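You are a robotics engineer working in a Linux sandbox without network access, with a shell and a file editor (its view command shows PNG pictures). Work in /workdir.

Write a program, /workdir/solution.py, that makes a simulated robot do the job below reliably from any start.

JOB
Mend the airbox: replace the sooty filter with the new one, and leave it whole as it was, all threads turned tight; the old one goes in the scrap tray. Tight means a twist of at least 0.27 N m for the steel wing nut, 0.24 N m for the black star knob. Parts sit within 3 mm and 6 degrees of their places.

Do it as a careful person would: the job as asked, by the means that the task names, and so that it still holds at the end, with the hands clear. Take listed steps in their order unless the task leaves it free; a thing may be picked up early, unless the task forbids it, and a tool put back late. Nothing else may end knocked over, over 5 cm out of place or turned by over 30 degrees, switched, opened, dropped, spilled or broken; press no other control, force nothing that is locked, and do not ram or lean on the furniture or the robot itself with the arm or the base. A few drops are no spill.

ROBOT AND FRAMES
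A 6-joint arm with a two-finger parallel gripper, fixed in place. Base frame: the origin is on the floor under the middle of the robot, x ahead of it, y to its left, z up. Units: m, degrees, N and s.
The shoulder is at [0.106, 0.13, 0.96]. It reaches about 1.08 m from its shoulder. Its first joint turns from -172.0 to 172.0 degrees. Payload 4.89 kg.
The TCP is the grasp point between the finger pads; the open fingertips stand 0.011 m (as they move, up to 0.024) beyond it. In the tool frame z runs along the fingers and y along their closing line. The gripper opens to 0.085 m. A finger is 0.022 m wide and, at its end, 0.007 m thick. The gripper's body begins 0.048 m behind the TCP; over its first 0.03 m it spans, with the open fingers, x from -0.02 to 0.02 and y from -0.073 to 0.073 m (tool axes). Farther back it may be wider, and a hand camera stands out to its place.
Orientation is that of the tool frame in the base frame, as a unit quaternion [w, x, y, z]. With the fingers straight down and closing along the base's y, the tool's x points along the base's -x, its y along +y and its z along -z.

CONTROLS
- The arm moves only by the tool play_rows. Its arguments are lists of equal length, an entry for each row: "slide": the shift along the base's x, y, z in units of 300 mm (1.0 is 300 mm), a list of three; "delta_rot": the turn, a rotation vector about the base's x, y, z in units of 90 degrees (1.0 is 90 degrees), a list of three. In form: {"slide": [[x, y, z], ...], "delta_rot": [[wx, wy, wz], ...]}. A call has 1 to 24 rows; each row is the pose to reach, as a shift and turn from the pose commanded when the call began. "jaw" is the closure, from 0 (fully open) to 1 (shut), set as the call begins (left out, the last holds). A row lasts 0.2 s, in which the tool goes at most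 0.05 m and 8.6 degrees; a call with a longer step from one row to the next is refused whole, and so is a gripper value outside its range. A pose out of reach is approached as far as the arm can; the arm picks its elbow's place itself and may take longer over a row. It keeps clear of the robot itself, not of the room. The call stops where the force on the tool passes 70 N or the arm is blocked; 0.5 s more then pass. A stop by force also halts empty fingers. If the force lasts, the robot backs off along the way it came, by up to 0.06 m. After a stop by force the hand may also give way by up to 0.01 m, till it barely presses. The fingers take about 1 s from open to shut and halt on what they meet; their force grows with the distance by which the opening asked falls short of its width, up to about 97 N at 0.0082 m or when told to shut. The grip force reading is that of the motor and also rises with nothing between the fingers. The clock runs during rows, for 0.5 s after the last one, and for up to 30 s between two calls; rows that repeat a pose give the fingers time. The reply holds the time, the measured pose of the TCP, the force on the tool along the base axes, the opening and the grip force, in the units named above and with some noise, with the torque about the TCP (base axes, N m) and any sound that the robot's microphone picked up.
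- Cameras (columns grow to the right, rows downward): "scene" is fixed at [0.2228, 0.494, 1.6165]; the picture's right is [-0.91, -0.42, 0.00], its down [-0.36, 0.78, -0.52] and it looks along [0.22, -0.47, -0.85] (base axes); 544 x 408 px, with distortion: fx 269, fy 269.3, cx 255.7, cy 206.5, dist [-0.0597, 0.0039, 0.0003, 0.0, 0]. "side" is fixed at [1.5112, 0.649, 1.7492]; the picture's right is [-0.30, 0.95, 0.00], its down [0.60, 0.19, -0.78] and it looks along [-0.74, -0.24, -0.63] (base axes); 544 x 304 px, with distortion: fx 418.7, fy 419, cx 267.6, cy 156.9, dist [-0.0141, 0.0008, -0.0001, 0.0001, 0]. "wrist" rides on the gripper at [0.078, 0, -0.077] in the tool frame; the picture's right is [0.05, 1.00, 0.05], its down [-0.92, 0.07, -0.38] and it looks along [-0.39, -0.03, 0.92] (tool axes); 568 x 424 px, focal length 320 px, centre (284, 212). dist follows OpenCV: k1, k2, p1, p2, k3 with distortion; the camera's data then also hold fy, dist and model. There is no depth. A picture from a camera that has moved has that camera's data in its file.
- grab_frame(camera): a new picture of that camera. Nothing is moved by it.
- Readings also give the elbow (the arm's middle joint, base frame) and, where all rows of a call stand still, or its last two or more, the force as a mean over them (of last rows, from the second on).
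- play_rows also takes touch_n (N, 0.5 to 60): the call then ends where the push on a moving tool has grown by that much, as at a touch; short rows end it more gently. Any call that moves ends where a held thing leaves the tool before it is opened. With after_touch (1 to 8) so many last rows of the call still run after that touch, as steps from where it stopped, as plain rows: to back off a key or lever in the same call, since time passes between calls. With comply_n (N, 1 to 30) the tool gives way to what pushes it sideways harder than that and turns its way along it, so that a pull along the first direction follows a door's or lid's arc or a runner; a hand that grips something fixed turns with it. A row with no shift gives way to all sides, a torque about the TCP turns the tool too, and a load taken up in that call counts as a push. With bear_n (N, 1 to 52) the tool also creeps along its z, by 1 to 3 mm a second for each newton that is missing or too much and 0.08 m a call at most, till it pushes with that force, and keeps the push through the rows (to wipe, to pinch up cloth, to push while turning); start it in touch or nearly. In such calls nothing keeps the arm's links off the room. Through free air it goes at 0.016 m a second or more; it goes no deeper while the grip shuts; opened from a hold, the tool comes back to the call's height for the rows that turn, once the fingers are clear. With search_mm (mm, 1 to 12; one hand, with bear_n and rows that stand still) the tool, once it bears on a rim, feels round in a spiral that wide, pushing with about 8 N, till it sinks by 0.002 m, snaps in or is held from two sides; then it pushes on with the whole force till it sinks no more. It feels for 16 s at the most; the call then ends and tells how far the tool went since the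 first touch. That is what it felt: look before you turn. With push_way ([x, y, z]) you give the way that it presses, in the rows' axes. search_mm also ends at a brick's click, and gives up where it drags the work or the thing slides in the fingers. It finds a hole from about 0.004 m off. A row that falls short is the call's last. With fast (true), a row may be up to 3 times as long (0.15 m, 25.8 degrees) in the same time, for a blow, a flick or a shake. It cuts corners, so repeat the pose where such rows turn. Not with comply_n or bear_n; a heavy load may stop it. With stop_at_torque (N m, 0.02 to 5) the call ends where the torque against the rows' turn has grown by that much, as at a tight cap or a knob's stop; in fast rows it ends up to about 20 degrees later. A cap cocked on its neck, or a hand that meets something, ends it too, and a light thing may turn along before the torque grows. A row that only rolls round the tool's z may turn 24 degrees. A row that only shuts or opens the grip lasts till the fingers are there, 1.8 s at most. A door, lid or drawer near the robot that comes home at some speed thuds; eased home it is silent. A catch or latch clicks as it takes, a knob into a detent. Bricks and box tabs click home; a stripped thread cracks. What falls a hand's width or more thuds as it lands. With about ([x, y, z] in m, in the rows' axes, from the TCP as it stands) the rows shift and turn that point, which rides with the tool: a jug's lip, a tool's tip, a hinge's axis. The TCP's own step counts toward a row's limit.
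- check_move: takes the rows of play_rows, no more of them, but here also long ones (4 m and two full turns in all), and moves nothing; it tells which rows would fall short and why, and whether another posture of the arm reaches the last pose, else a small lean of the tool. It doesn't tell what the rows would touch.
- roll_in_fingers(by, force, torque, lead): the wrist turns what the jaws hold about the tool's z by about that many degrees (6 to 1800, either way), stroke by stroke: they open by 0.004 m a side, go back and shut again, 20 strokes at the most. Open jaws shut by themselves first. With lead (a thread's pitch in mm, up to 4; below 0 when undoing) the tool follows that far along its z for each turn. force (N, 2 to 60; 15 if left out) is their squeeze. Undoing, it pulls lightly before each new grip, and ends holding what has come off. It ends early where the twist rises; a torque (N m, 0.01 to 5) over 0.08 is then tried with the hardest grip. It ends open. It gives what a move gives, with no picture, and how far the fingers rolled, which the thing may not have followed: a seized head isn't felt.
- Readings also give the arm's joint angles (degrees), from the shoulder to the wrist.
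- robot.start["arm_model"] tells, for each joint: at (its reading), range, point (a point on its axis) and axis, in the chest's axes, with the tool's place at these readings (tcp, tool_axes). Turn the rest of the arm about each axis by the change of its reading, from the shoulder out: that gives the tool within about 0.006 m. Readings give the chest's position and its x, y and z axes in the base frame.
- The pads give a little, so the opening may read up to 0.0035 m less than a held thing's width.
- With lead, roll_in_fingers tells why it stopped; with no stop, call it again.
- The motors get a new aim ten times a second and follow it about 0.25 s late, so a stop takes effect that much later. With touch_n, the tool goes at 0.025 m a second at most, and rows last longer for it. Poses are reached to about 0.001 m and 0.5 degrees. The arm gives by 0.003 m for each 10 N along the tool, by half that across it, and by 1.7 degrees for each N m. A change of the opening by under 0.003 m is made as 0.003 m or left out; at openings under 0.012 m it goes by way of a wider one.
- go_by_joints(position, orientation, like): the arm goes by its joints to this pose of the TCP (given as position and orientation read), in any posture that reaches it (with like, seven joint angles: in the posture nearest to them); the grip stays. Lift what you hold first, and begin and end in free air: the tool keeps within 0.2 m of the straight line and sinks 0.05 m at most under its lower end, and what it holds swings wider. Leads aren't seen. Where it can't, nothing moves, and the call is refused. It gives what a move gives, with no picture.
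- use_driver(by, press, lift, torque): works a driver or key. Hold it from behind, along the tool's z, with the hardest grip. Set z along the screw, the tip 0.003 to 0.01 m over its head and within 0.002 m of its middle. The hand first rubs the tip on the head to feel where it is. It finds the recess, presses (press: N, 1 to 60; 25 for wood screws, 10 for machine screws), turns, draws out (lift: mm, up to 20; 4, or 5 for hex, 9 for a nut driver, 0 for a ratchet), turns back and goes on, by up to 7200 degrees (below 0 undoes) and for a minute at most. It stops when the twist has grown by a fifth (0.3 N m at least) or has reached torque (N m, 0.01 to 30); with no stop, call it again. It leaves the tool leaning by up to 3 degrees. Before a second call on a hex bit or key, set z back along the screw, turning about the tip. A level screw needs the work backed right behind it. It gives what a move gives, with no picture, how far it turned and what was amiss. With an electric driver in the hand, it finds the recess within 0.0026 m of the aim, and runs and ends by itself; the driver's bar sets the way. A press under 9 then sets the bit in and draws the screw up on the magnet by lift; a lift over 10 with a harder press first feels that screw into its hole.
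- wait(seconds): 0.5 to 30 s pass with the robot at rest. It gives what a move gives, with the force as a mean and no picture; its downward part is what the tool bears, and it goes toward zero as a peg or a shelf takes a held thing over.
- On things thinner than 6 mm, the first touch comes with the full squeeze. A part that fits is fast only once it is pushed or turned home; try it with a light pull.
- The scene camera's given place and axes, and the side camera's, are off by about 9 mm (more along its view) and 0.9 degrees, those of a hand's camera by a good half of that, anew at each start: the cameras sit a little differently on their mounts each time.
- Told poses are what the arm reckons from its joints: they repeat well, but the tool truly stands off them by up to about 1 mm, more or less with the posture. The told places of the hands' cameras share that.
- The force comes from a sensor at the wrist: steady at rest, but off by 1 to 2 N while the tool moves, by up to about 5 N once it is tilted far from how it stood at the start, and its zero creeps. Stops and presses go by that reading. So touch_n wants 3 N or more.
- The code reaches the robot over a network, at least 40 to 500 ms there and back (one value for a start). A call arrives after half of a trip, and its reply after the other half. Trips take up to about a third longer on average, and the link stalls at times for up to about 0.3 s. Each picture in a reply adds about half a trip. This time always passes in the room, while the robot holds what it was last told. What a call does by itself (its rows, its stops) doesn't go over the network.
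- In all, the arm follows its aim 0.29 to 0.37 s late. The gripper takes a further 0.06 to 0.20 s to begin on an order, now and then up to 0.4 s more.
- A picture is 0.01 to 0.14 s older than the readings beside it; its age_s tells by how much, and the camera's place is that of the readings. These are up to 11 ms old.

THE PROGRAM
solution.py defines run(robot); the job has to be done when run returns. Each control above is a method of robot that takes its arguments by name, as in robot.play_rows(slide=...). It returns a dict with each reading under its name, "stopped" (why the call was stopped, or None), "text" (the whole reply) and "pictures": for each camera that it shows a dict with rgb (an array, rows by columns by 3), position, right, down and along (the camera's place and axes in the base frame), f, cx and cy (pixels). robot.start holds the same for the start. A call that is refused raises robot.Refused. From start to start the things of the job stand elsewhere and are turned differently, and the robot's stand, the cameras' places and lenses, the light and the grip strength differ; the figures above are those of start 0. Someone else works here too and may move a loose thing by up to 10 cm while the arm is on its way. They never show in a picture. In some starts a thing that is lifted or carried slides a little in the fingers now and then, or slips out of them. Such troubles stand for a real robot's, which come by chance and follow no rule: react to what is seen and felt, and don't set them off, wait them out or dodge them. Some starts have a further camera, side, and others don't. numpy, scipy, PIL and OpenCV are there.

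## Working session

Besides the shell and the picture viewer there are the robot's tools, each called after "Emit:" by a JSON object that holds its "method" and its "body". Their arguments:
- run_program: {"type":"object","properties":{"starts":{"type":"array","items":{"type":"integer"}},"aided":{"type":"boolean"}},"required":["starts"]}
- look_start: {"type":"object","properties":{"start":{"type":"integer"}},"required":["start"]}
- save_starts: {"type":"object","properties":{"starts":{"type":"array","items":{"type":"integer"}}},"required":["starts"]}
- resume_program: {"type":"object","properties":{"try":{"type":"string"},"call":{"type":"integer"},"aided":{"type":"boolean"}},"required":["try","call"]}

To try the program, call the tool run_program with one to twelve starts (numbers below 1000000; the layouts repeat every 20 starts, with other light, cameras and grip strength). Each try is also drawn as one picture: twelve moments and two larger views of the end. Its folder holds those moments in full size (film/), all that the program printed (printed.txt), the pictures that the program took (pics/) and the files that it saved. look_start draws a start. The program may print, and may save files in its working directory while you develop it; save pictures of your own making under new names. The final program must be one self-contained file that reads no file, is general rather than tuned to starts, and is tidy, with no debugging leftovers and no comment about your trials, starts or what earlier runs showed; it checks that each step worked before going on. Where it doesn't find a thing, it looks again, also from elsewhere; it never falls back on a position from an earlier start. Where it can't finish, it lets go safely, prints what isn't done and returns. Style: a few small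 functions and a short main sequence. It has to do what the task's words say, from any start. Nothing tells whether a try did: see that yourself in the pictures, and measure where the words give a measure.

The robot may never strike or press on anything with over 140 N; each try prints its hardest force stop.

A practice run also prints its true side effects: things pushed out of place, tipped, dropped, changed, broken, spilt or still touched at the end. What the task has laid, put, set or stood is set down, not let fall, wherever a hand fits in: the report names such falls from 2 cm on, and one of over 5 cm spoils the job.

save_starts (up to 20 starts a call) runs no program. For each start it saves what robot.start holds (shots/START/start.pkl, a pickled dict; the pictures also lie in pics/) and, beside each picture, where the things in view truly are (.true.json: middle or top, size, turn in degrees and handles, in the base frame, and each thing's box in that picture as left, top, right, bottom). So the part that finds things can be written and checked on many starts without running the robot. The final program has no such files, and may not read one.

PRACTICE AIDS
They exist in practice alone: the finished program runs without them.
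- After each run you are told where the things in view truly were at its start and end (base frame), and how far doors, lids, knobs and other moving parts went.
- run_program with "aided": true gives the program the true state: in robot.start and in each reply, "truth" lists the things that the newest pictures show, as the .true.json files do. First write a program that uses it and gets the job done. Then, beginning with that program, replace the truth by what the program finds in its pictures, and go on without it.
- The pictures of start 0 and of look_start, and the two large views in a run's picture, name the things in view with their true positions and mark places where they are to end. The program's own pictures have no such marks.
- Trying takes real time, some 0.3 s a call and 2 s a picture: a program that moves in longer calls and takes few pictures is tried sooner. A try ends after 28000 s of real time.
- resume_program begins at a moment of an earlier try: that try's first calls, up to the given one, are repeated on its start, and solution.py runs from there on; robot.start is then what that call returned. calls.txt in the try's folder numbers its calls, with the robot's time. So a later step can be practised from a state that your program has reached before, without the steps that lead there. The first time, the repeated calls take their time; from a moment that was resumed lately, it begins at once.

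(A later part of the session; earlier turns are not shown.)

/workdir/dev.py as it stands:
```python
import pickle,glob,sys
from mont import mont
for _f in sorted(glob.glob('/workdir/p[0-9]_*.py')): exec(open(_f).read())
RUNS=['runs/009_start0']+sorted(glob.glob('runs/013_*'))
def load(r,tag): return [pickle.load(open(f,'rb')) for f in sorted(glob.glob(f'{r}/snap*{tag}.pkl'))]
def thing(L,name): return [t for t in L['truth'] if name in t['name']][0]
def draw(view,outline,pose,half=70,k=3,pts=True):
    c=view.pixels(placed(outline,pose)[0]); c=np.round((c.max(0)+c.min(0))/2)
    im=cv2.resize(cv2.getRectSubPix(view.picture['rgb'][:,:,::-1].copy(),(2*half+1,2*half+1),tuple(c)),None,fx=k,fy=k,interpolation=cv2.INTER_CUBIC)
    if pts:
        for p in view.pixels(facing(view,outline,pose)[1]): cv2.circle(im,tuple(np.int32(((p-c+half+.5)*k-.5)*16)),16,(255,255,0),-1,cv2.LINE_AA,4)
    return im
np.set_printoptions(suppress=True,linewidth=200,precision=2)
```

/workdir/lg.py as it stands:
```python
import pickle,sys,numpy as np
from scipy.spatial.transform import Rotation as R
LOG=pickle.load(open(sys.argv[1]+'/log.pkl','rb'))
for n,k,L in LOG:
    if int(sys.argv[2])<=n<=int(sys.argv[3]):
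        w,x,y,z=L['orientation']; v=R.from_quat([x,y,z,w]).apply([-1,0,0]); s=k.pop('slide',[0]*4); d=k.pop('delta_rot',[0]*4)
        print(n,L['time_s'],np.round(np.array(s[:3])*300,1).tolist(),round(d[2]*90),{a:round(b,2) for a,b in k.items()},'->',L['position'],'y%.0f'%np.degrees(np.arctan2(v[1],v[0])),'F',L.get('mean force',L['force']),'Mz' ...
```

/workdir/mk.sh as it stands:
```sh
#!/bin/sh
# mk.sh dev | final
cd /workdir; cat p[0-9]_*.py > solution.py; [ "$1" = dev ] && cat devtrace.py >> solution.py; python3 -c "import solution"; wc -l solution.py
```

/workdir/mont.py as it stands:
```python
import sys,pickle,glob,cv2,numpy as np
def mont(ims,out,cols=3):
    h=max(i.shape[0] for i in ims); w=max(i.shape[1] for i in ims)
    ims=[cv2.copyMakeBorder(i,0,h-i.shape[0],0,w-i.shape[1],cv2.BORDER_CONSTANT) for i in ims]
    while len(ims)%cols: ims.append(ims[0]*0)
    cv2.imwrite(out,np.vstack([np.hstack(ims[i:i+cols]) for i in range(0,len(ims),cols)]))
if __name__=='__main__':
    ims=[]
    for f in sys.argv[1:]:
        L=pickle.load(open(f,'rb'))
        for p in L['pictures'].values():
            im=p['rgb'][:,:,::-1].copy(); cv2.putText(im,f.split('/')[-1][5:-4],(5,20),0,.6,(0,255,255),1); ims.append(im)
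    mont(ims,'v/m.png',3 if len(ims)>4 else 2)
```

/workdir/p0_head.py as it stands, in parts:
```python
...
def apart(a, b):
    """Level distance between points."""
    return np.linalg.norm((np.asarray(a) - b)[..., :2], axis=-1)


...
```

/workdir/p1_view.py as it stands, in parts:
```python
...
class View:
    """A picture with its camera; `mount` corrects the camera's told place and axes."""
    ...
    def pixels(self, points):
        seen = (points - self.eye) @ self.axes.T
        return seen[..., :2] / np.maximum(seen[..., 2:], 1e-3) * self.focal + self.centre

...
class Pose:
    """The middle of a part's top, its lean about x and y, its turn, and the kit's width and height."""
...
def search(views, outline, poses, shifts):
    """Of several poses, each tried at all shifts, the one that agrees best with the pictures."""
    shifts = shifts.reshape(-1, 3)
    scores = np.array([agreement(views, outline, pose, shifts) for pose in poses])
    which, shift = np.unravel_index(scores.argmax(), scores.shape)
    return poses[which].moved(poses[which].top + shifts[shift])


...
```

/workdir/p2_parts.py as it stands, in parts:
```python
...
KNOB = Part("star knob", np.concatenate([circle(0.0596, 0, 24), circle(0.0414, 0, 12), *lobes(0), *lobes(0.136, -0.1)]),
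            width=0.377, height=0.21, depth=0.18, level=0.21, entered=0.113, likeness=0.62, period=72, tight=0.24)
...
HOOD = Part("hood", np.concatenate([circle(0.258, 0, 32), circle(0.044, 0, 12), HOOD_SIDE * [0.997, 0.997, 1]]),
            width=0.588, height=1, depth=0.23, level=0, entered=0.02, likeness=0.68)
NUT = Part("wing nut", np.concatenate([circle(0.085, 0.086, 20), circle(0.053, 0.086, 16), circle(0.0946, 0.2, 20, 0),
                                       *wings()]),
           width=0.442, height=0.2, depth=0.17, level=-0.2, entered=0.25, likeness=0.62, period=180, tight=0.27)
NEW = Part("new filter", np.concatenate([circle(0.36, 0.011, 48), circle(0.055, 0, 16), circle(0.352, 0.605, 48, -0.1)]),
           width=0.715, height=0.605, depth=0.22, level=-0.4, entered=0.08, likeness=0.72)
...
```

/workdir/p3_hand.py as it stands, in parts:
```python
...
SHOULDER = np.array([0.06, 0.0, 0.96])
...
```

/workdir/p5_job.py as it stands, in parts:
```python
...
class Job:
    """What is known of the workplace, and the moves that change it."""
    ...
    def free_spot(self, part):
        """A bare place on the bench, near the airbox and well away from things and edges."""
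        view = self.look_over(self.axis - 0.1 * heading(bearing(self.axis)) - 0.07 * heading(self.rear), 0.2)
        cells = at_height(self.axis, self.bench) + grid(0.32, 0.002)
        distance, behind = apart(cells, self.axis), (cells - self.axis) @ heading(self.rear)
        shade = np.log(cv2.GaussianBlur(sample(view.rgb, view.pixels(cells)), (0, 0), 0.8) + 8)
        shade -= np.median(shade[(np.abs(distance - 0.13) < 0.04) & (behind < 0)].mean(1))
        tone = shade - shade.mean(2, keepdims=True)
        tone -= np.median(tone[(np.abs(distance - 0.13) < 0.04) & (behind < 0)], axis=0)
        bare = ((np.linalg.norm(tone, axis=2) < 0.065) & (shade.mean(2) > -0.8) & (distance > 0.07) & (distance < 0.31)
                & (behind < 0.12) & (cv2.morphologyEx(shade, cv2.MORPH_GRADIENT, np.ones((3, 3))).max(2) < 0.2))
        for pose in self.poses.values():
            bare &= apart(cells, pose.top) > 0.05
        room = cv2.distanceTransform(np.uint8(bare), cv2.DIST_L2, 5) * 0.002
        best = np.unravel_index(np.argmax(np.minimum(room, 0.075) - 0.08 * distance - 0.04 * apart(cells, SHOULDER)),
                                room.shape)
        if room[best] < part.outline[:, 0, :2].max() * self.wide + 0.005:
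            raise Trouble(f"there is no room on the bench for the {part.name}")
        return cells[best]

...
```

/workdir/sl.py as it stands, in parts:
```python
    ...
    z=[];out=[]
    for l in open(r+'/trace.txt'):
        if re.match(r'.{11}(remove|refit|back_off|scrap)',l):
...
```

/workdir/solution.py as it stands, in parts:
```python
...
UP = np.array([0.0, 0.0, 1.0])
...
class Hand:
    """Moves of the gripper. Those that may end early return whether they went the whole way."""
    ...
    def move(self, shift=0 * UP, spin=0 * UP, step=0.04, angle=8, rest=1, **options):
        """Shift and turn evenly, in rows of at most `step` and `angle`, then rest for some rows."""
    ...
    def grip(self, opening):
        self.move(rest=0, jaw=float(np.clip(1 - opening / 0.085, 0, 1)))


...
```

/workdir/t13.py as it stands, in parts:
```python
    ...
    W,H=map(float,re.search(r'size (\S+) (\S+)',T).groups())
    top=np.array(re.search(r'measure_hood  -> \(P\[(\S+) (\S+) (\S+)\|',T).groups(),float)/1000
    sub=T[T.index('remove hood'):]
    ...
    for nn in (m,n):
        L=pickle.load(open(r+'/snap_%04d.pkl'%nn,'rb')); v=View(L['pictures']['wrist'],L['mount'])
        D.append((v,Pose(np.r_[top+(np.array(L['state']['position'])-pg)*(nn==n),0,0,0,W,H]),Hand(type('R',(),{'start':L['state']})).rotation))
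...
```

View /workdir/runs/016_start22/film.png

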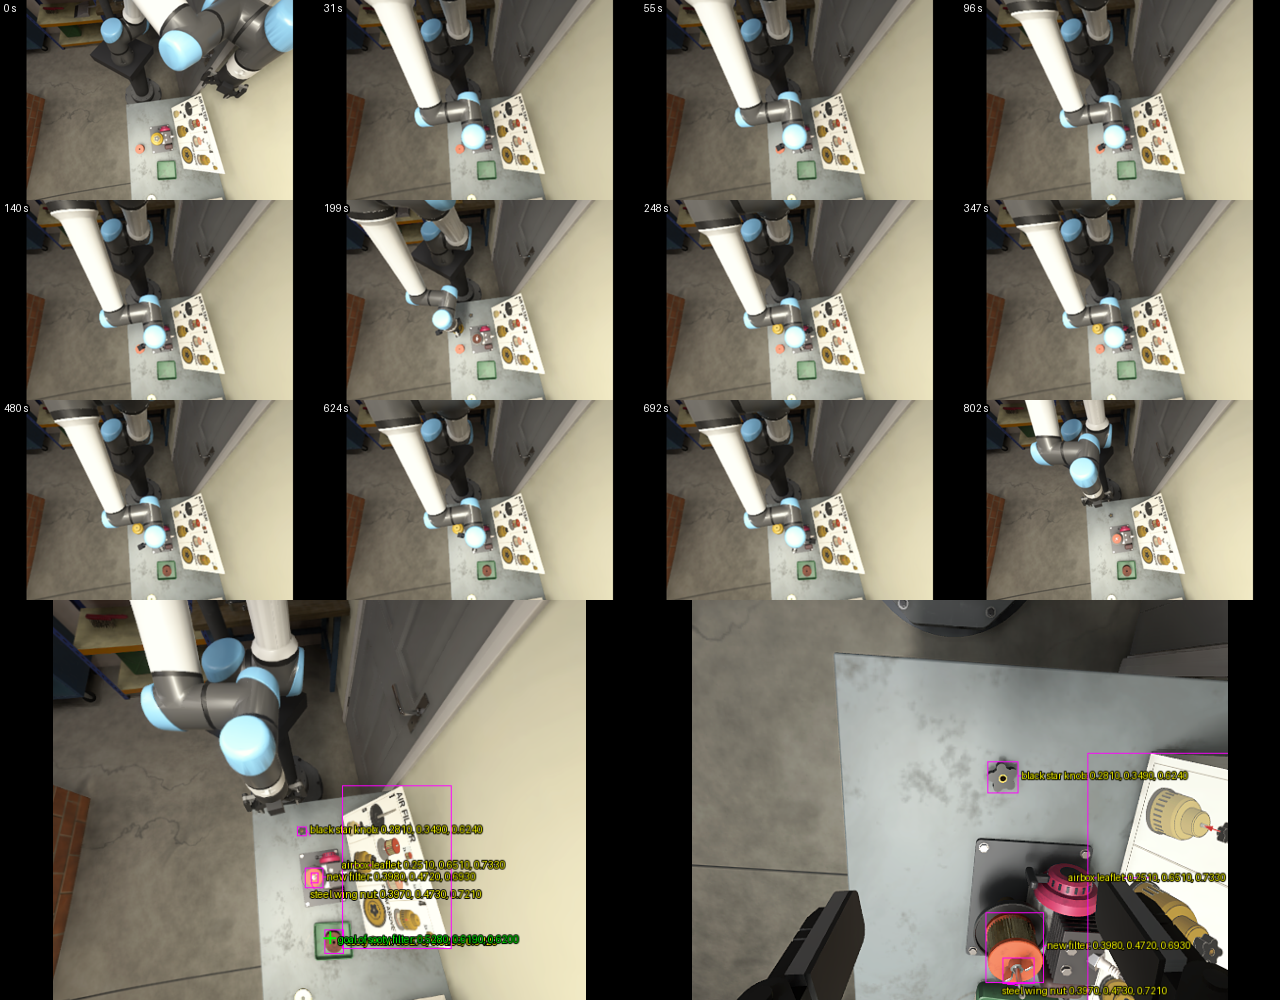

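```bash
cd /workdir && python3 lg.py runs/016_start22 435 441; python3 lg.py runs/016_start22 106 111; python3 - <<'E'
import pickle
for n,k,L in pickle.load(open('runs/016_start22/log.pkl','rb')):
    if n in (438,439): print(L['text'][:900])
E
python3 mont.py runs/016_start22/snap_0100.pkl runs/016_start22/snap_0434.pkl runs/016_start22/snap_0442.pkl runs/016_start22/snap_0109.pkl; python3 slides.py 2>&1 | tail -20
```

```text
435 761.0 [0.0, 0.0, 0.0] 0 {'jaw': 0.28} -> [0.4067, 0.325, 0.7354] y150 F [-0.32, 0.75, 0.28] Mz 0.0 0.0611 0.0 
436 764.1 [0.0, -0.9, -41.1] 0 {'touch_n': 6} -> [0.4061, 0.3235, 0.6941] y149 F [-0.4, 0.3, 0.5] Mz 0.01 0.0611 0.1 
437 766.1 [0.0, 0.0, 0.0] 0 {'jaw': 0.53} -> [0.4061, 0.3235, 0.6944] y149 F [-0.52, 0.31, 0.74] Mz 0.01 0.0443 38.6 
438 768.0 [0.0, 0.0, 167.4] 0 {} -> [0.4056, 0.3236, 0.8129] y149 F [-1.0, 1.1, 0.0] Mz -0.03 0.0403 0.0 row 7: the held thing left the tool; th
439 769.3 [0.0, 0.0, 0.0] 0 {'jaw': 0.32} -> [0.4056, 0.3236, 0.813] y149 F [-0.82, 1.1, 0.07] Mz -0.02 0.0584 0.0 
440 773.1 [-30.6, -24.4, 45.9] -111 {} -> [0.3752, 0.2997, 0.8592] y38 F [-0.1, 0.7, 0.1] Mz -0.04 0.0584 0.0 
441 774.5 [0.0, 0.0, 0.0] 0 {'jaw': 0.0} -> [0.3752, 0.2997, 0.8592] y39 F [-0.33, 0.79, 0.13] Mz -0.04 0.0853 0.0 
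106 188.1 [0.1, -0.5, -40.3] 0 {'touch_n': 6} -> [0.3982, 0.4717, 0.7487] y150 F [-0.3, 0.2, -0.3] Mz -0.01 0.0619 0.1 
107 190.1 [0.0, 0.0, 0.0] 0 {'jaw': 0.53} -> [0.3982, 0.4717, 0.749] y150 F [-0.21, 0.25, -0.04] Mz -0.01 0.0443 38.5 
108 192.2 [0.0, 0.0, 112.7] 0 {} -> [0.3979, 0.4715, 0.862] y150 F [-0.2, 1.1, -1.0] Mz -0.03 0.0443 38.8 
110 194.3 [8.7, -147.6, 1.5] 0 {} -> [0.4067, 0.3243, 0.863] y150 F [-0.5, 0.2, -0.8] Mz -0.02 0.0443 38.4 
111 196.1 [-0.1, -0.4, -123.1] 0 {} -> [0.4069, 0.3239, 0.7396] y149 F [-0.4, 0.2, -0.6] Mz 0.0 0.0443 39.1 
time_s: 768.0
position: [0.4056, 0.3236, 0.8129]
orientation: [0.001, 0.964, -0.265, 0.003]
force: [-1.0, 1.1, 0.0]
moment: [-0.14, -0.14, -0.03]
opening: 0.0403
finger_force: 0.0
joint angles: [26.8, 16.2, 0.0, 126.9, 143.3, 90.3, -122.5]
elbow: [0.1629, 0.06, 1.368]
joints allow a turn about the tool's z of: [290.0, -50.0]
chest position: [-0.0001, -0.0002, 0.9599]
chest axes: [[1.0, 0.0, 0.0], [0.0, 1.0, 0.0], [0.0, 0.0, 1.0]]
stopped in row 7: the held thing left the tool; the commanded pose is now the measured one
time_s: 769.3
position: [0.4056, 0.3236, 0.813]
orientation: [0.001, 0.964, -0.265, 0.003]
force: [-0.7, 1.2, 0.0]
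mean force: [-0.82, 1.1, 0.07]
moment: [-0.17, -0.1, -0.02]
opening: 0.0584
finger_force: 0.0
joint angles: [26.8, 16.2, 0.0, 126.9, 143.3, 90.3, -122.5]
elbow: [0.1629, 0.06, 1.368]
joints allow a turn about the tool's z of: [290.0, -50.0]
chest position: [-0.0001, -0.0002, 0.9599]
chest axes: [[1.0, 0.0, 0.0], [0.0, 1.0, 0.0], [0.0, 0.0, 1.0]]
heard: thud
```

View /workdir/v/m.png

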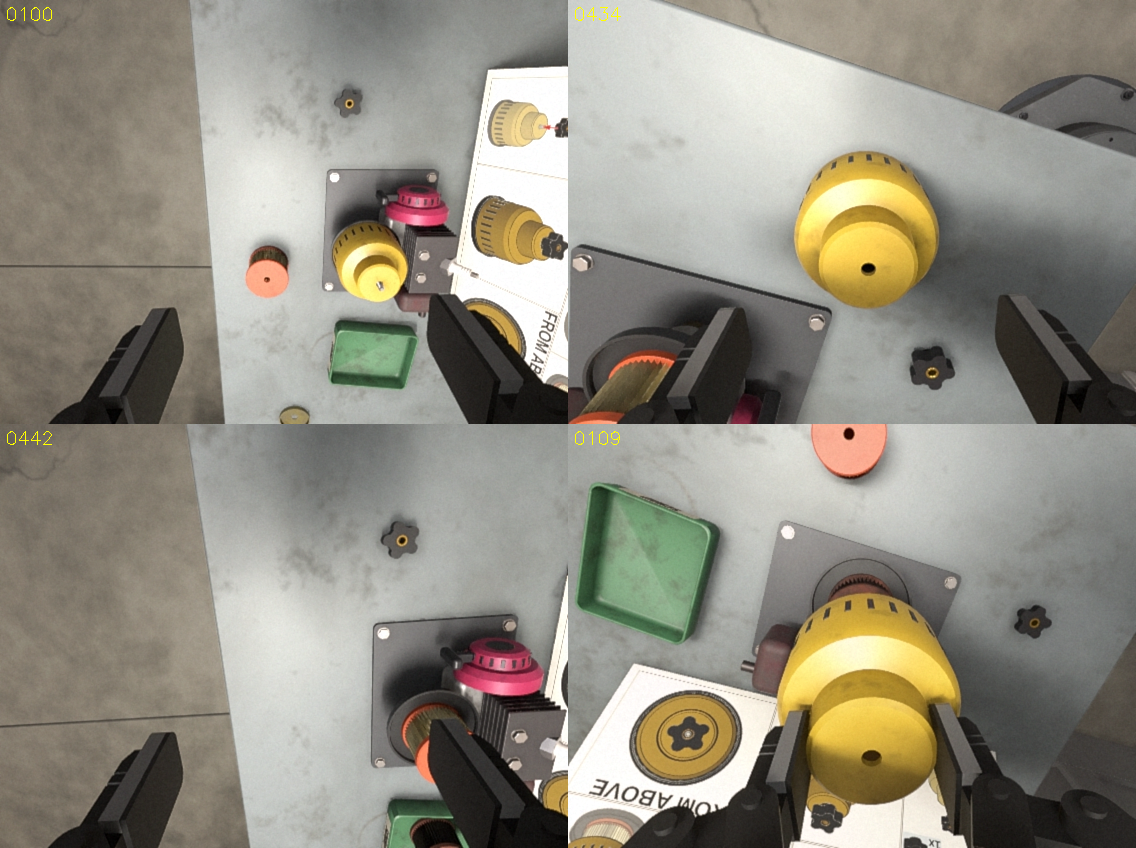

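```bash
cd /workdir; cat > x1.py <<'E'
def run(robot):
    h=Hand(robot)
    h.move(0.1674*UP,step=0.02); print(h.reading['time_s'],h.place,h.reading['stopped'])
    for i in range(14):
        L=robot.grab_frame(camera='wrist')
        print(L.get('time_s'),[(t['centre'],t['tilt']) for t in L['truth'] if 'hood' in t['name']])
E
cat p[0-3]_*.py x1.py > solution.py; sed -n 435,440p runs/016_start22/calls.txt | cut -c1-150
```

```text
435 761.0 s play_rows
436 764.1 s play_rows
437 766.1 s play_rows
438 768.0 s play_rows
439 769.3 s play_rows
440 773.1 s play_rows
```

Emit:
{"method": "resume_program", "body": {"try": "016_start22", "call": 437, "aided": true}}

```text
start 22: the program ran to its end; ended at 771 s after 15 calls; force stops 0; side effects: af cover on the floor; picture: runs/017_start22/film.png
truly, at the start (base frame, m): new filter middle [0.508, 0.409, 0.638], turned -139.0 degrees; yellow airbox hood middle [0.397, 0.473, 0.707], turned 39.0 degrees; black star knob middle [0.397, 0.473, 0.752], turned -93.0 degrees; scrap top [0.527, 0.619, 0.62], turned 34.0 degrees; door lever middle [-0.192, 0.494, 0.901], turned to -0.0 degrees (shut 0.0, open 40.0); airbox leaflet middle [0.251, 0.651, 0.733], turned 40.0 degrees
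truly, at the end (base frame, m): new filter middle [0.398, 0.472, 0.693], turned -139.0 degrees; yellow airbox hood middle [0.338, 0.14, 0.033], turned 128.0 degrees; steel wing nut middle [0.397, 0.473, 0.721], turned 171.0 degrees; black star knob middle [0.281, 0.349, 0.624], turned 162.0 degrees; sooty filter middle [0.527, 0.62, 0.642], turned 39.0 degrees; scrap top [0.528, 0.619, 0.62], turned 34.0 degrees; scrap tray middle [0.528, 0.619, 0.63], turned 34.0 degrees; airbox leaflet middle [0.251, 0.651, 0.733], turned 40.0 degrees
truly, parts that move: door lever turns from 0 (shut) to 40 (open) degrees: -0 at the start, -0 to -0 on the way, -0 at the end
768.0 [0.4057 0.3236 0.8127] stopped in row 7: the held thing left the tool; the commanded pose is now the measured one
None [([0.369, 0.176, 0.656], 169)]
None [([0.407, 0.105, 0.45], 57)]
None [([0.398, 0.097, 0.049], 6)]
None [([0.341, 0.14, 0.035], 2)]
None [([0.338, 0.14, 0.033], 0)]
None [([0.338, 0.14, 0.033], 0)]
None [([0.338, 0.14, 0.033], 0)]
None [([0.338, 0.14, 0.033], 0)]
None [([0.338, 0.14, 0.033], 0)]
None [([0.338, 0.14, 0.033], 0)]
None [([0.338, 0.14, 0.033], 0)]
None [([0.338, 0.14, 0.033], 0)]
None [([0.338, 0.14, 0.033], 0)]
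None [([0.338, 0.14, 0.033], 0)]
```

```bash
cd /workdir && cat > x1.py <<'E'
def run(robot):
    h=Hand(robot)
    h.grip(0.588*0.0769-0.0022); print(h.reading['opening'],h.reading['finger_force'])
    h.move(0.1674*UP,step=0.02); print(h.reading['time_s'],h.place,h.reading['stopped'])
    for i in range(6):
        L=robot.grab_frame(camera='wrist')
        print([(t['centre'],t['tilt']) for t in L['truth'] if 'hood' in t['name']])
E
cat p[0-3]_*.py x1.py > solution.py
```

```text
(no output)
```

Emit:
{"method": "resume_program", "body": {"try": "016_start22", "call": 436, "aided": true}}

```text
start 22: the program ran to its end; ended at 770 s after 8 calls; force stops 0; side effects: af cover is still touched; picture: runs/018_start22/film.png
truly, at the start (base frame, m): new filter middle [0.508, 0.409, 0.638], turned -139.0 degrees; yellow airbox hood middle [0.397, 0.473, 0.707], turned 39.0 degrees; black star knob middle [0.397, 0.473, 0.752], turned -93.0 degrees; scrap top [0.527, 0.619, 0.62], turned 34.0 degrees; door lever middle [-0.192, 0.494, 0.901], turned to -0.0 degrees (shut 0.0, open 40.0); airbox leaflet middle [0.251, 0.651, 0.733], turned 40.0 degrees
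truly, at the end (base frame, m): new filter middle [0.398, 0.472, 0.693], turned -139.0 degrees; yellow airbox hood middle [0.406, 0.324, 0.819], turned 39.0 degrees; steel wing nut middle [0.397, 0.473, 0.721], turned 171.0 degrees; black star knob middle [0.281, 0.349, 0.624], turned 162.0 degrees; sooty filter middle [0.527, 0.62, 0.642], turned 39.0 degrees; scrap top [0.528, 0.619, 0.62], turned 34.0 degrees; airbox leaflet middle [0.251, 0.651, 0.733], turned 40.0 degrees; scrap tray middle [0.528, 0.619, 0.63], turned 34.0 degrees
truly, parts that move: door lever turns from 0 (shut) to 40 (open) degrees: -0 at the start, -0 to -0 on the way, -0 at the end
0.0443 7.9
768.2 [0.4063 0.3237 0.8614] None
[([0.406, 0.324, 0.819], 0)]
[([0.406, 0.324, 0.819], 0)]
[([0.406, 0.324, 0.819], 0)]
[([0.406, 0.324, 0.819], 0)]
[([0.406, 0.324, 0.819], 0)]
[([0.406, 0.324, 0.819], 0)]
```

```bash
cd /workdir && ./mk.sh dev && ls runs | tail -5; python3 - <<'E'
from dev import *
import re
ims=[]
for r in sorted(glob.glob('runs/016*')):
    T=open(r+'/trace.txt').read()
    sp=re.findall(r'\n *(\d+) +\d+ +free_spot (\D+) -> \[(.*?)\]',T)
    L=pickle.load(open(r+'/snap_%04d.pkl'%int(sp[0][0]),'rb')); v=View(L['pictures']['wrist'],L['mount']); im=v.picture['rgb'][:,:,::-1].copy()
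    for n,name,p in sp:
        c=v.pixels(np.array(eval(p))); cv2.putText(im,name.split()[-1][0],(int(c[0])-6,int(c[1])+6),0,.8,(0,0,255),2)
    cv2.putText(im,r[-2:],(5,25),0,.9,(0,255,255),2); ims.append(cv2.resize(im,None,fx=.66,fy=.66,interpolation=cv2.INTER_AREA))
mont(ims,'v/m.png',4)
E
```

```text
953 solution.py
016_start37
016_start38
016_start39
017_start22
018_start22
```

View /workdir/v/m.png

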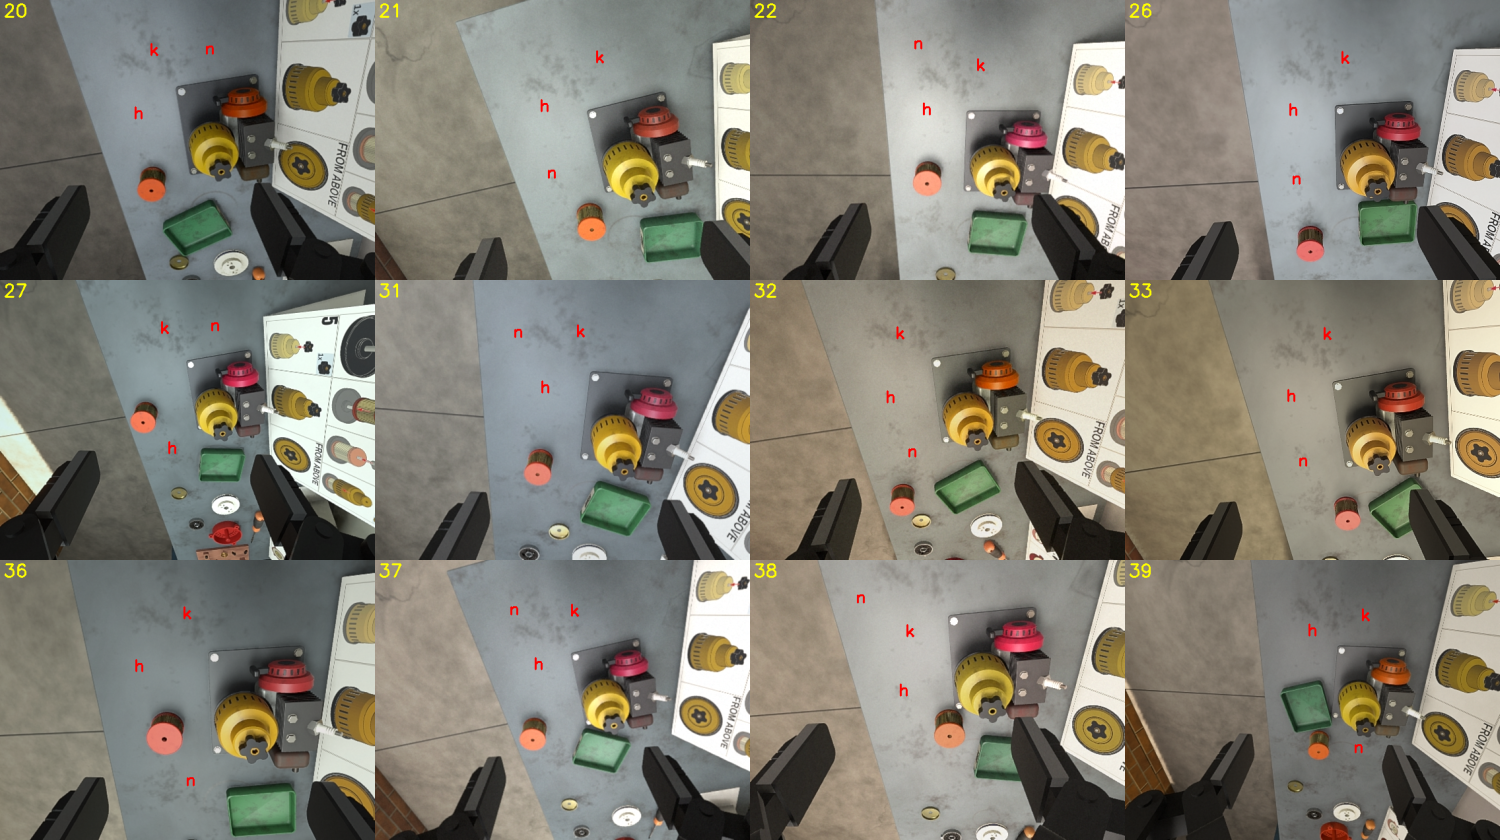

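```bash
cd /workdir && python3 - <<'E'
def sub(f,a,b):
    s=open(f).read(); assert s.count(a)==1,(f,a,s.count(a)); open(f,'w').write(s.replace(a,b))
sub('p5_job.py','''        best = np.unravel_index(np.argmax(np.minimum(room, 0.075) - 0.08 * distance - 0.04 * apart(cells, SHOULDER)),
                                room.shape)
''','''        worth = np.minimum(room, 0.07) - 0.08 * distance - 0.04 * apart(cells, SHOULDER) - 0.12 * np.abs(behind - 0.03)
        best = np.unravel_index(worth.argmax(), worth.shape)
''')
E
cat > t14.py <<'E'
from dev import *
import re
ims=[]
for r in sorted(glob.glob('runs/016*')):
    T=open(r+'/trace.txt').read()
    sp=re.findall(r'\n *(\d+) +\d+ +free_spot (\D+) -> \[(.*?)\]',T)
    L=pickle.load(open(r+'/snap_%04d.pkl'%int(sp[0][0]),'rb')); v=View(L['pictures']['wrist'],L['mount']); im=v.picture['rgb'][:,:,::-1].copy()
    j=Job(None); j.wide,j.tall,j.rear,j.bench=map(float,re.search(r'size (\S+) (\S+) rear (\S+) bench (\S+)',T).groups())
    j.axis=np.array(re.search(r'measure_hood  -> \(P\[(\S+) (\S+) (\S+)\|',T).groups(),float)/1000
    j.poses={NEW:Pose(np.r_[np.array(re.search(r'on_bench new filter .*? -> P\[(\S+) (\S+) (\S+)\|',T).groups(),float)/1000,0,0,0,1,1])}
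    j.look_over=lambda *a:v
    for part in (KNOB,HOOD,NUT):
        p=j.free_spot(part); j.poses[part]=Pose(np.r_[p,0,0,0,1,1])
        c=v.pixels(p); cv2.putText(im,part.name.split()[-1][0],(int(c[0])-6,int(c[1])+6),0,.8,(0,0,255),2)
    cv2.putText(im,r[-2:],(5,25),0,.9,(0,255,255),2); ims.append(cv2.resize(im,None,fx=.55,fy=.55,interpolation=cv2.INTER_AREA))
mont(ims,'v/m.png',4)
E
python3 t14.py
```

```text
(no output)
```

View /workdir/v/m.png

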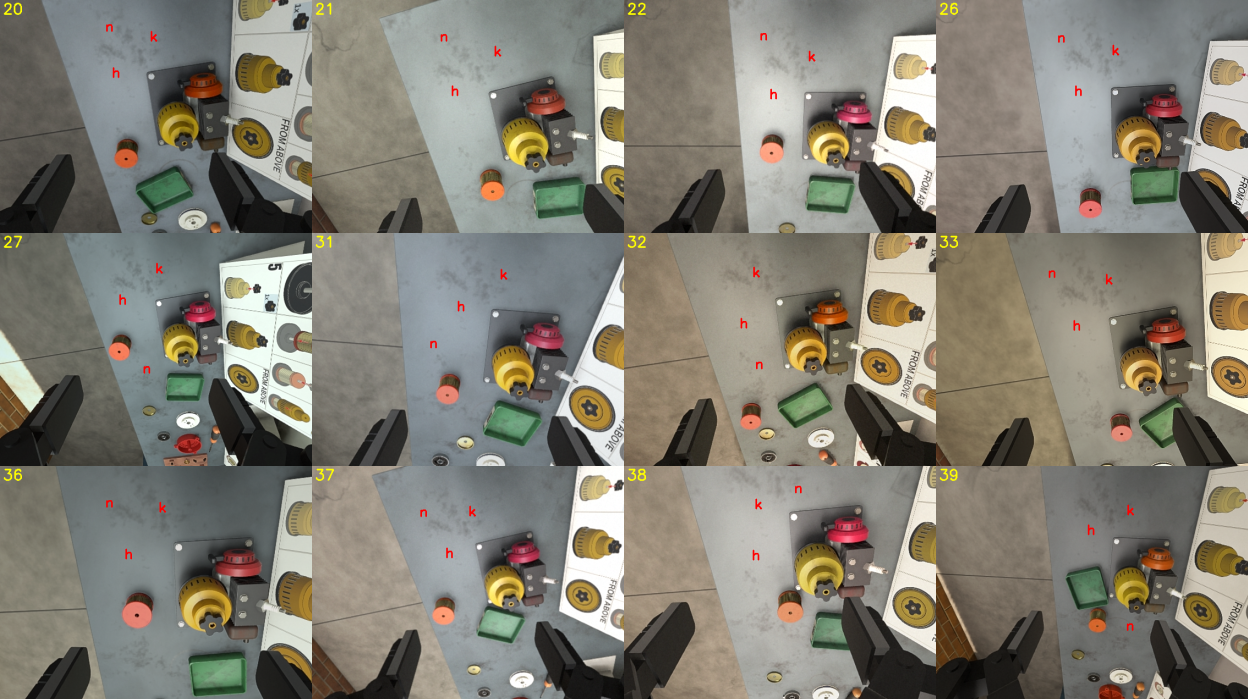

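```bash
cd /workdir && python3 - <<'E'
def sub(f,a,b):
    s=open(f).read(); assert s.count(a)==1,(f,a,s.count(a)); open(f,'w').write(s.replace(a,b))
sub('p5_job.py','''        worth = np.minimum(room, 0.07) - 0.08 * distance - 0.04 * apart(cells, SHOULDER) - 0.12 * np.abs(behind - 0.03)
''','''        aside = np.abs(behind - (0.05 if part is HOOD else -0.04))  # the hood can roll, so it gets the bench's middle
        worth = np.minimum(room, 0.07) - 0.08 * distance - 0.04 * apart(cells, SHOULDER) - 0.12 * aside
''')
E
python3 t14.py
```

```text
(no output)
```

View /workdir/v/m.png

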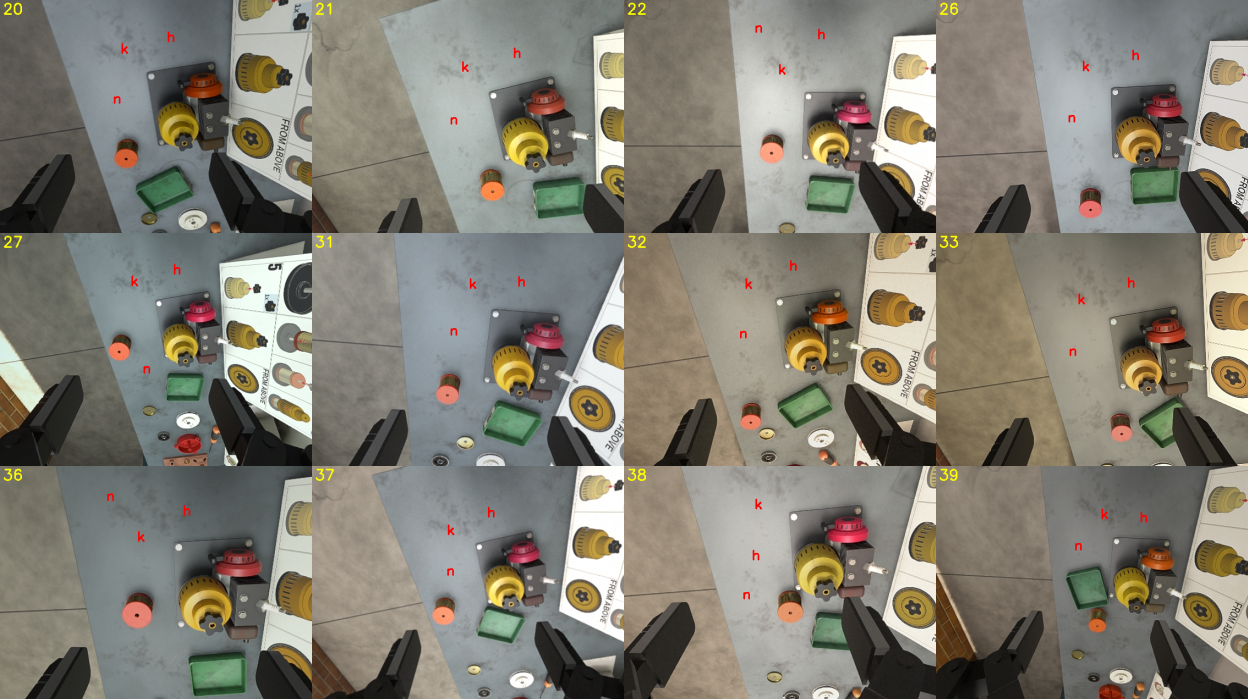

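```bash
cd /workdir && ./mk.sh dev
```

```text
954 solution.py
```

Emit:
{"method": "run_program", "body": {"starts": [23,24,25,28,29,30,34,35,42,58,59,47]}}

```text
start 23: the program ran to its end; ended at 980 s after 540 calls; force stops 0; side effects: none; picture: runs/019_start23/film.png
truly, at the start (base frame, m): new filter middle [0.669, 0.396, 0.705], turned -86.0 degrees; yellow airbox hood middle [0.426, 0.424, 0.782], turned 45.0 degrees; black star knob middle [0.426, 0.424, 0.832], turned -9.0 degrees; scrap top [0.592, 0.58, 0.684], turned 57.0 degrees
truly, at the end (base frame, m): new filter middle [0.426, 0.425, 0.765], turned -83.0 degrees; yellow airbox hood middle [0.427, 0.425, 0.782], turned 45.0 degrees; black star knob middle [0.426, 0.424, 0.831], turned -107.0 degrees; sooty filter middle [0.593, 0.581, 0.709], turned 45.0 degrees; scrap top [0.592, 0.581, 0.684], turned 57.0 degrees; airbox leaflet middle [0.272, 0.635, 0.81], turned 36.0 degrees; scrap tray middle [0.592, 0.581, 0.696], turned 57.0 degrees
The airbox is mended.

start 24: the program ran to its end; ended at 976 s after 574 calls; force stops 0; side effects: none; picture: runs/019_start24/film.png
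truly, at the start (base frame, m): new filter middle [0.705, 0.436, 0.882], turned -62.0 degrees; yellow airbox hood middle [0.493, 0.44, 0.968], turned 38.0 degrees; black star knob middle [0.493, 0.44, 1.023], turned 63.0 degrees; scrap top [0.597, 0.588, 0.86], turned 33.0 degrees
truly, at the end (base frame, m): new filter middle [0.492, 0.44, 0.95], turned -68.0 degrees; yellow airbox hood middle [0.493, 0.44, 0.968], turned 38.0 degrees; black star knob middle [0.493, 0.44, 1.022], turned 93.0 degrees; sooty filter middle [0.597, 0.59, 0.887], turned 38.0 degrees; scrap top [0.597, 0.588, 0.86], turned 33.0 degrees; airbox leaflet middle [0.355, 0.656, 1.007], turned 39.0 degrees; scrap tray middle [0.597, 0.588, 0.872], turned 33.0 degrees
The airbox is mended.

start 25: the program ran to its end; ended at 218 s after 120 calls; force stops 0; side effects: none; picture: runs/019_start25/film.png
truly, at the start (base frame, m): new filter middle [0.505, 0.447, 0.742], turned 157.0 degrees; yellow airbox hood middle [0.314, 0.486, 0.825], turned 49.0 degrees; black star knob middle [0.314, 0.486, 0.883], turned 43.0 degrees; scrap top [0.417, 0.631, 0.718], turned -138.0 degrees
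truly, at the end (base frame, m): new filter middle [0.505, 0.447, 0.742], turned 157.0 degrees; yellow airbox hood middle [0.306, 0.349, 0.769], turned -63.0 degrees; steel wing nut middle [0.314, 0.486, 0.846], turned 22.0 degrees; black star knob middle [0.313, 0.315, 0.724], turned -15.0 degrees; sooty filter middle [0.314, 0.486, 0.807], turned 49.0 degrees; scrap top [0.417, 0.631, 0.718], turned -138.0 degrees; airbox leaflet middle [0.106, 0.642, 0.844], turned 36.0 degrees; scrap tray middle [0.417, 0.631, 0.729], turned -138.0 degrees
Stopped: the arm cannot get where it has to. Not done: take off the hood; take off the wing nut; put the sooty filter in the scrap tray; fit the new filter; fit and tighten the wing nut; fit the hood; fit and tighten the star knob.

start 28: the program ran to its end; ended at 284 s after 150 calls; force stops 0; side effects: none; picture: runs/019_start28/film.png
truly, at the start (base frame, m): new filter middle [0.659, 0.494, 0.712], turned -11.0 degrees; yellow airbox hood middle [0.518, 0.499, 0.781], turned 46.0 degrees; black star knob middle [0.518, 0.499, 0.827], turned 103.0 degrees; scrap top [0.621, 0.626, 0.694], turned 46.0 degrees; airbox leaflet middle [0.37, 0.711, 0.811], turned 42.0 degrees
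truly, at the end (base frame, m): new filter middle [0.659, 0.494, 0.712], turned -11.0 degrees; yellow airbox hood middle [0.518, 0.499, 0.781], turned 46.0 degrees; black star knob middle [0.498, 0.263, 0.698], turned 50.0 degrees; scrap top [0.621, 0.626, 0.694], turned 46.0 degrees
Stopped: the star knob does not get to its spot. Not done: take off the star knob; take off the hood; take off the wing nut; put the sooty filter in the scrap tray; fit the new filter; fit and tighten the wing nut; fit the hood; fit and tighten the star knob.

start 29: the program ran to its end; ended at 1015 s after 547 calls; force stops 0; side effects: none; picture: runs/019_start29/film.png
truly, at the start (base frame, m): new filter middle [0.662, 0.469, 0.774], turned -1.0 degrees; yellow airbox hood middle [0.438, 0.469, 0.857], turned 50.0 degrees; black star knob middle [0.438, 0.469, 0.916], turned -116.0 degrees; scrap top [0.591, 0.605, 0.75], turned 72.0 degrees
truly, at the end (base frame, m): new filter middle [0.439, 0.469, 0.838], turned -2.0 degrees; yellow airbox hood middle [0.438, 0.469, 0.857], turned 50.0 degrees; black star knob middle [0.438, 0.469, 0.914], turned 109.0 degrees; sooty filter middle [0.592, 0.606, 0.778], turned 50.0 degrees; scrap top [0.591, 0.605, 0.75], turned 72.0 degrees; airbox leaflet middle [0.274, 0.679, 0.886], turned 52.0 degrees; scrap tray middle [0.591, 0.605, 0.761], turned 72.0 degrees
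The airbox is mended.

start 30: the program ran to its end; ended at 983 s after 548 calls; force stops 0; side effects: none; picture: runs/019_start30/film.png
truly, at the start (base frame, m): new filter middle [0.493, 0.565, 0.659], turned -74.0 degrees; yellow airbox hood middle [0.317, 0.561, 0.729], turned 51.0 degrees; black star knob middle [0.317, 0.561, 0.777], turned 51.0 degrees; scrap top [0.386, 0.468, 0.639], turned -35.0 degrees; airbox leaflet middle [0.221, 0.754, 0.745], turned 40.0 degrees; door lever middle [-0.327, 0.431, 0.886], turned to -0.0 degrees (shut 0.0, open 40.0)
truly, at the end (base frame, m): new filter middle [0.317, 0.56, 0.714], turned -73.0 degrees; yellow airbox hood middle [0.317, 0.561, 0.729], turned 51.0 degrees; black star knob middle [0.317, 0.561, 0.777], turned 50.0 degrees; sooty filter middle [0.386, 0.469, 0.663], turned 51.0 degrees; scrap top [0.386, 0.468, 0.639], turned -35.0 degrees; scrap tray middle [0.386, 0.468, 0.648], turned -35.0 degrees; airbox leaflet middle [0.221, 0.754, 0.745], turned 40.0 degrees; gold friction plate middle [0.621, 0.731, 0.639], turned 83.0 degrees
truly, parts that move: door lever turns from 0 (shut) to 40 (open) degrees: -0 at the start, -0 to -0 on the way, -0 at the end
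The airbox is mended.

start 34: the program ran to its end; ended at 1181 s after 596 calls; force stops 0; side effects: none; picture: runs/019_start34/film.png
truly, at the start (base frame, m): new filter middle [0.592, 0.421, 0.787], turned 110.0 degrees; yellow airbox hood middle [0.465, 0.465, 0.866], turned 48.0 degrees; black star knob middle [0.465, 0.465, 0.917], turned 48.0 degrees; scrap top [0.563, 0.588, 0.766], turned 34.0 degrees; airbox leaflet middle [0.335, 0.666, 0.896], turned 42.0 degrees; door lever middle [-0.209, 0.349, 1.036], turned to -0.0 degrees (shut 0.0, open 40.0)
truly, at the end (base frame, m): new filter middle [0.465, 0.465, 0.849], turned 107.0 degrees; yellow airbox hood middle [0.466, 0.465, 0.866], turned 46.0 degrees; black star knob middle [0.465, 0.465, 0.917], turned 175.0 degrees; sooty filter middle [0.565, 0.591, 0.792], turned 62.0 degrees; scrap top [0.563, 0.588, 0.766], turned 34.0 degrees; airbox leaflet middle [0.335, 0.666, 0.896], turned 42.0 degrees; scrap tray middle [0.563, 0.588, 0.778], turned 34.0 degrees; gold friction plate middle [0.756, 0.587, 0.766], turned 56.0 degrees
truly, parts that move: door lever turns from 0 (shut) to 40 (open) degrees: -0 at the start, -0 to -0 on the way, -0 at the end
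The airbox is mended.

start 35: the program ran to its end; ended at 344 s after 210 calls; force stops 0; side effects: none; picture: runs/019_start35/film.png
truly, at the start (base frame, m): new filter middle [0.551, 0.651, 0.863], turned -58.0 degrees; yellow airbox hood middle [0.322, 0.572, 0.951], turned 51.0 degrees; black star knob middle [0.322, 0.572, 1.011], turned 51.0 degrees; scrap top [0.427, 0.704, 0.837], turned 61.0 degrees; door lever middle [-0.413, 0.453, 1.129], turned to -0.0 degrees (shut 0.0, open 40.0)
truly, at the end (base frame, m): new filter middle [0.551, 0.651, 0.863], turned -58.0 degrees; yellow airbox hood middle [0.202, 0.461, 0.882], turned -24.0 degrees; steel wing nut middle [0.322, 0.572, 0.971], turned 51.0 degrees; black star knob middle [0.286, 0.39, 0.843], turned 48.0 degrees; sooty filter middle [0.322, 0.572, 0.932], turned 51.0 degrees; scrap top [0.427, 0.704, 0.837], turned 61.0 degrees
truly, parts that move: door lever turns from 0 (shut) to 40 (open) degrees: -0 at the start, -0 to -0 on the way, -0 at the end
Stopped: the hood does not stay where it is seen. Not done: take off the hood; take off the wing nut; put the sooty filter in the scrap tray; fit the new filter; fit and tighten the wing nut; fit the hood; fit and tighten the star knob.

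start 42: the program ran to its end; ended at 1032 s after 573 calls; force stops 0; side effects: none; picture: runs/019_start42/film.png
truly, at the start (base frame, m): new filter middle [0.508, 0.409, 0.638], turned -139.0 degrees; yellow airbox hood middle [0.397, 0.473, 0.707], turned 39.0 degrees; black star knob middle [0.397, 0.473, 0.752], turned -93.0 degrees; scrap top [0.527, 0.619, 0.62], turned 34.0 degrees
truly, at the end (base frame, m): new filter middle [0.397, 0.473, 0.693], turned -140.0 degrees; yellow airbox hood middle [0.398, 0.472, 0.707], turned 39.0 degrees; black star knob middle [0.397, 0.473, 0.75], turned 153.0 degrees; sooty filter middle [0.526, 0.621, 0.642], turned 39.0 degrees; scrap top [0.527, 0.619, 0.62], turned 34.0 degrees; airbox leaflet middle [0.251, 0.651, 0.733], turned 40.0 degrees; scrap tray middle [0.527, 0.619, 0.63], turned 34.0 degrees; gold friction plate middle [0.71, 0.622, 0.621], turned 12.0 degrees
The airbox is mended.

start 58: the program ran to its end; ended at 959 s after 548 calls; force stops 0; side effects: none; picture: runs/019_start58/film.png
truly, at the start (base frame, m): new filter middle [0.577, 0.451, 0.756], turned -22.0 degrees; yellow airbox hood middle [0.434, 0.416, 0.839], turned 39.0 degrees; black star knob middle [0.434, 0.416, 0.896], turned 115.0 degrees; scrap top [0.581, 0.621, 0.732], turned 28.0 degrees
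truly, at the end (base frame, m): new filter middle [0.434, 0.416, 0.82], turned -12.0 degrees; yellow airbox hood middle [0.433, 0.416, 0.839], turned 45.0 degrees; black star knob middle [0.434, 0.416, 0.895], turned -121.0 degrees; sooty filter middle [0.582, 0.623, 0.761], turned 39.0 degrees; scrap top [0.581, 0.622, 0.732], turned 28.0 degrees; airbox leaflet middle [0.246, 0.665, 0.856], turned 36.0 degrees; scrap tray middle [0.581, 0.622, 0.744], turned 28.0 degrees
The airbox is mended.

start 59: the program ran to its end; ended at 1126 s after 582 calls; force stops 0; side effects: none; picture: runs/019_start59/film.png
truly, at the start (base frame, m): new filter middle [0.607, 0.504, 0.86], turned -174.0 degrees; yellow airbox hood middle [0.413, 0.446, 0.952], turned 40.0 degrees; black star knob middle [0.413, 0.446, 1.013], turned 142.0 degrees; scrap top [0.541, 0.398, 0.834], turned 147.0 degrees; airbox leaflet middle [0.194, 0.622, 0.99], turned 45.0 degrees
truly, at the end (base frame, m): new filter middle [0.413, 0.446, 0.932], turned -87.0 degrees; yellow airbox hood middle [0.413, 0.447, 0.952], turned 40.0 degrees; black star knob middle [0.413, 0.446, 1.012], turned -149.0 degrees; sooty filter middle [0.54, 0.401, 0.864], turned 40.0 degrees; scrap top [0.541, 0.398, 0.834], turned 147.0 degrees; scrap tray middle [0.541, 0.398, 0.846], turned 147.0 degrees; airbox leaflet middle [0.194, 0.622, 0.99], turned 45.0 degrees
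The airbox is mended.

start 47: the program ran to its end; ended at 971 s after 578 calls; force stops 0; side effects: none; picture: runs/019_start47/film.png
truly, at the start (base frame, m): new filter middle [0.591, 0.204, 0.716], turned 15.0 degrees; yellow airbox hood middle [0.478, 0.318, 0.794], turned 38.0 degrees; black star knob middle [0.478, 0.318, 0.846], turned -19.0 degrees; scrap top [0.639, 0.452, 0.694], turned 26.0 degrees
truly, at the end (base frame, m): new filter middle [0.477, 0.318, 0.778], turned 20.0 degrees; yellow airbox hood middle [0.478, 0.318, 0.794], turned 38.0 degrees; black star knob middle [0.478, 0.318, 0.845], turned -80.0 degrees; sooty filter middle [0.639, 0.455, 0.72], turned 38.0 degrees; scrap top [0.639, 0.452, 0.694], turned 26.0 degrees; airbox leaflet middle [0.371, 0.523, 0.817], turned 43.0 degrees; scrap tray middle [0.639, 0.452, 0.705], turned 26.0 degrees; gold friction plate middle [0.804, 0.407, 0.695], turned 5.0 degrees
truly, parts that move: door lever turns from 0 (shut) to 40 (open) degrees: -0 at the start, -0 to -0 on the way, -0 at the end
The airbox is mended.
```

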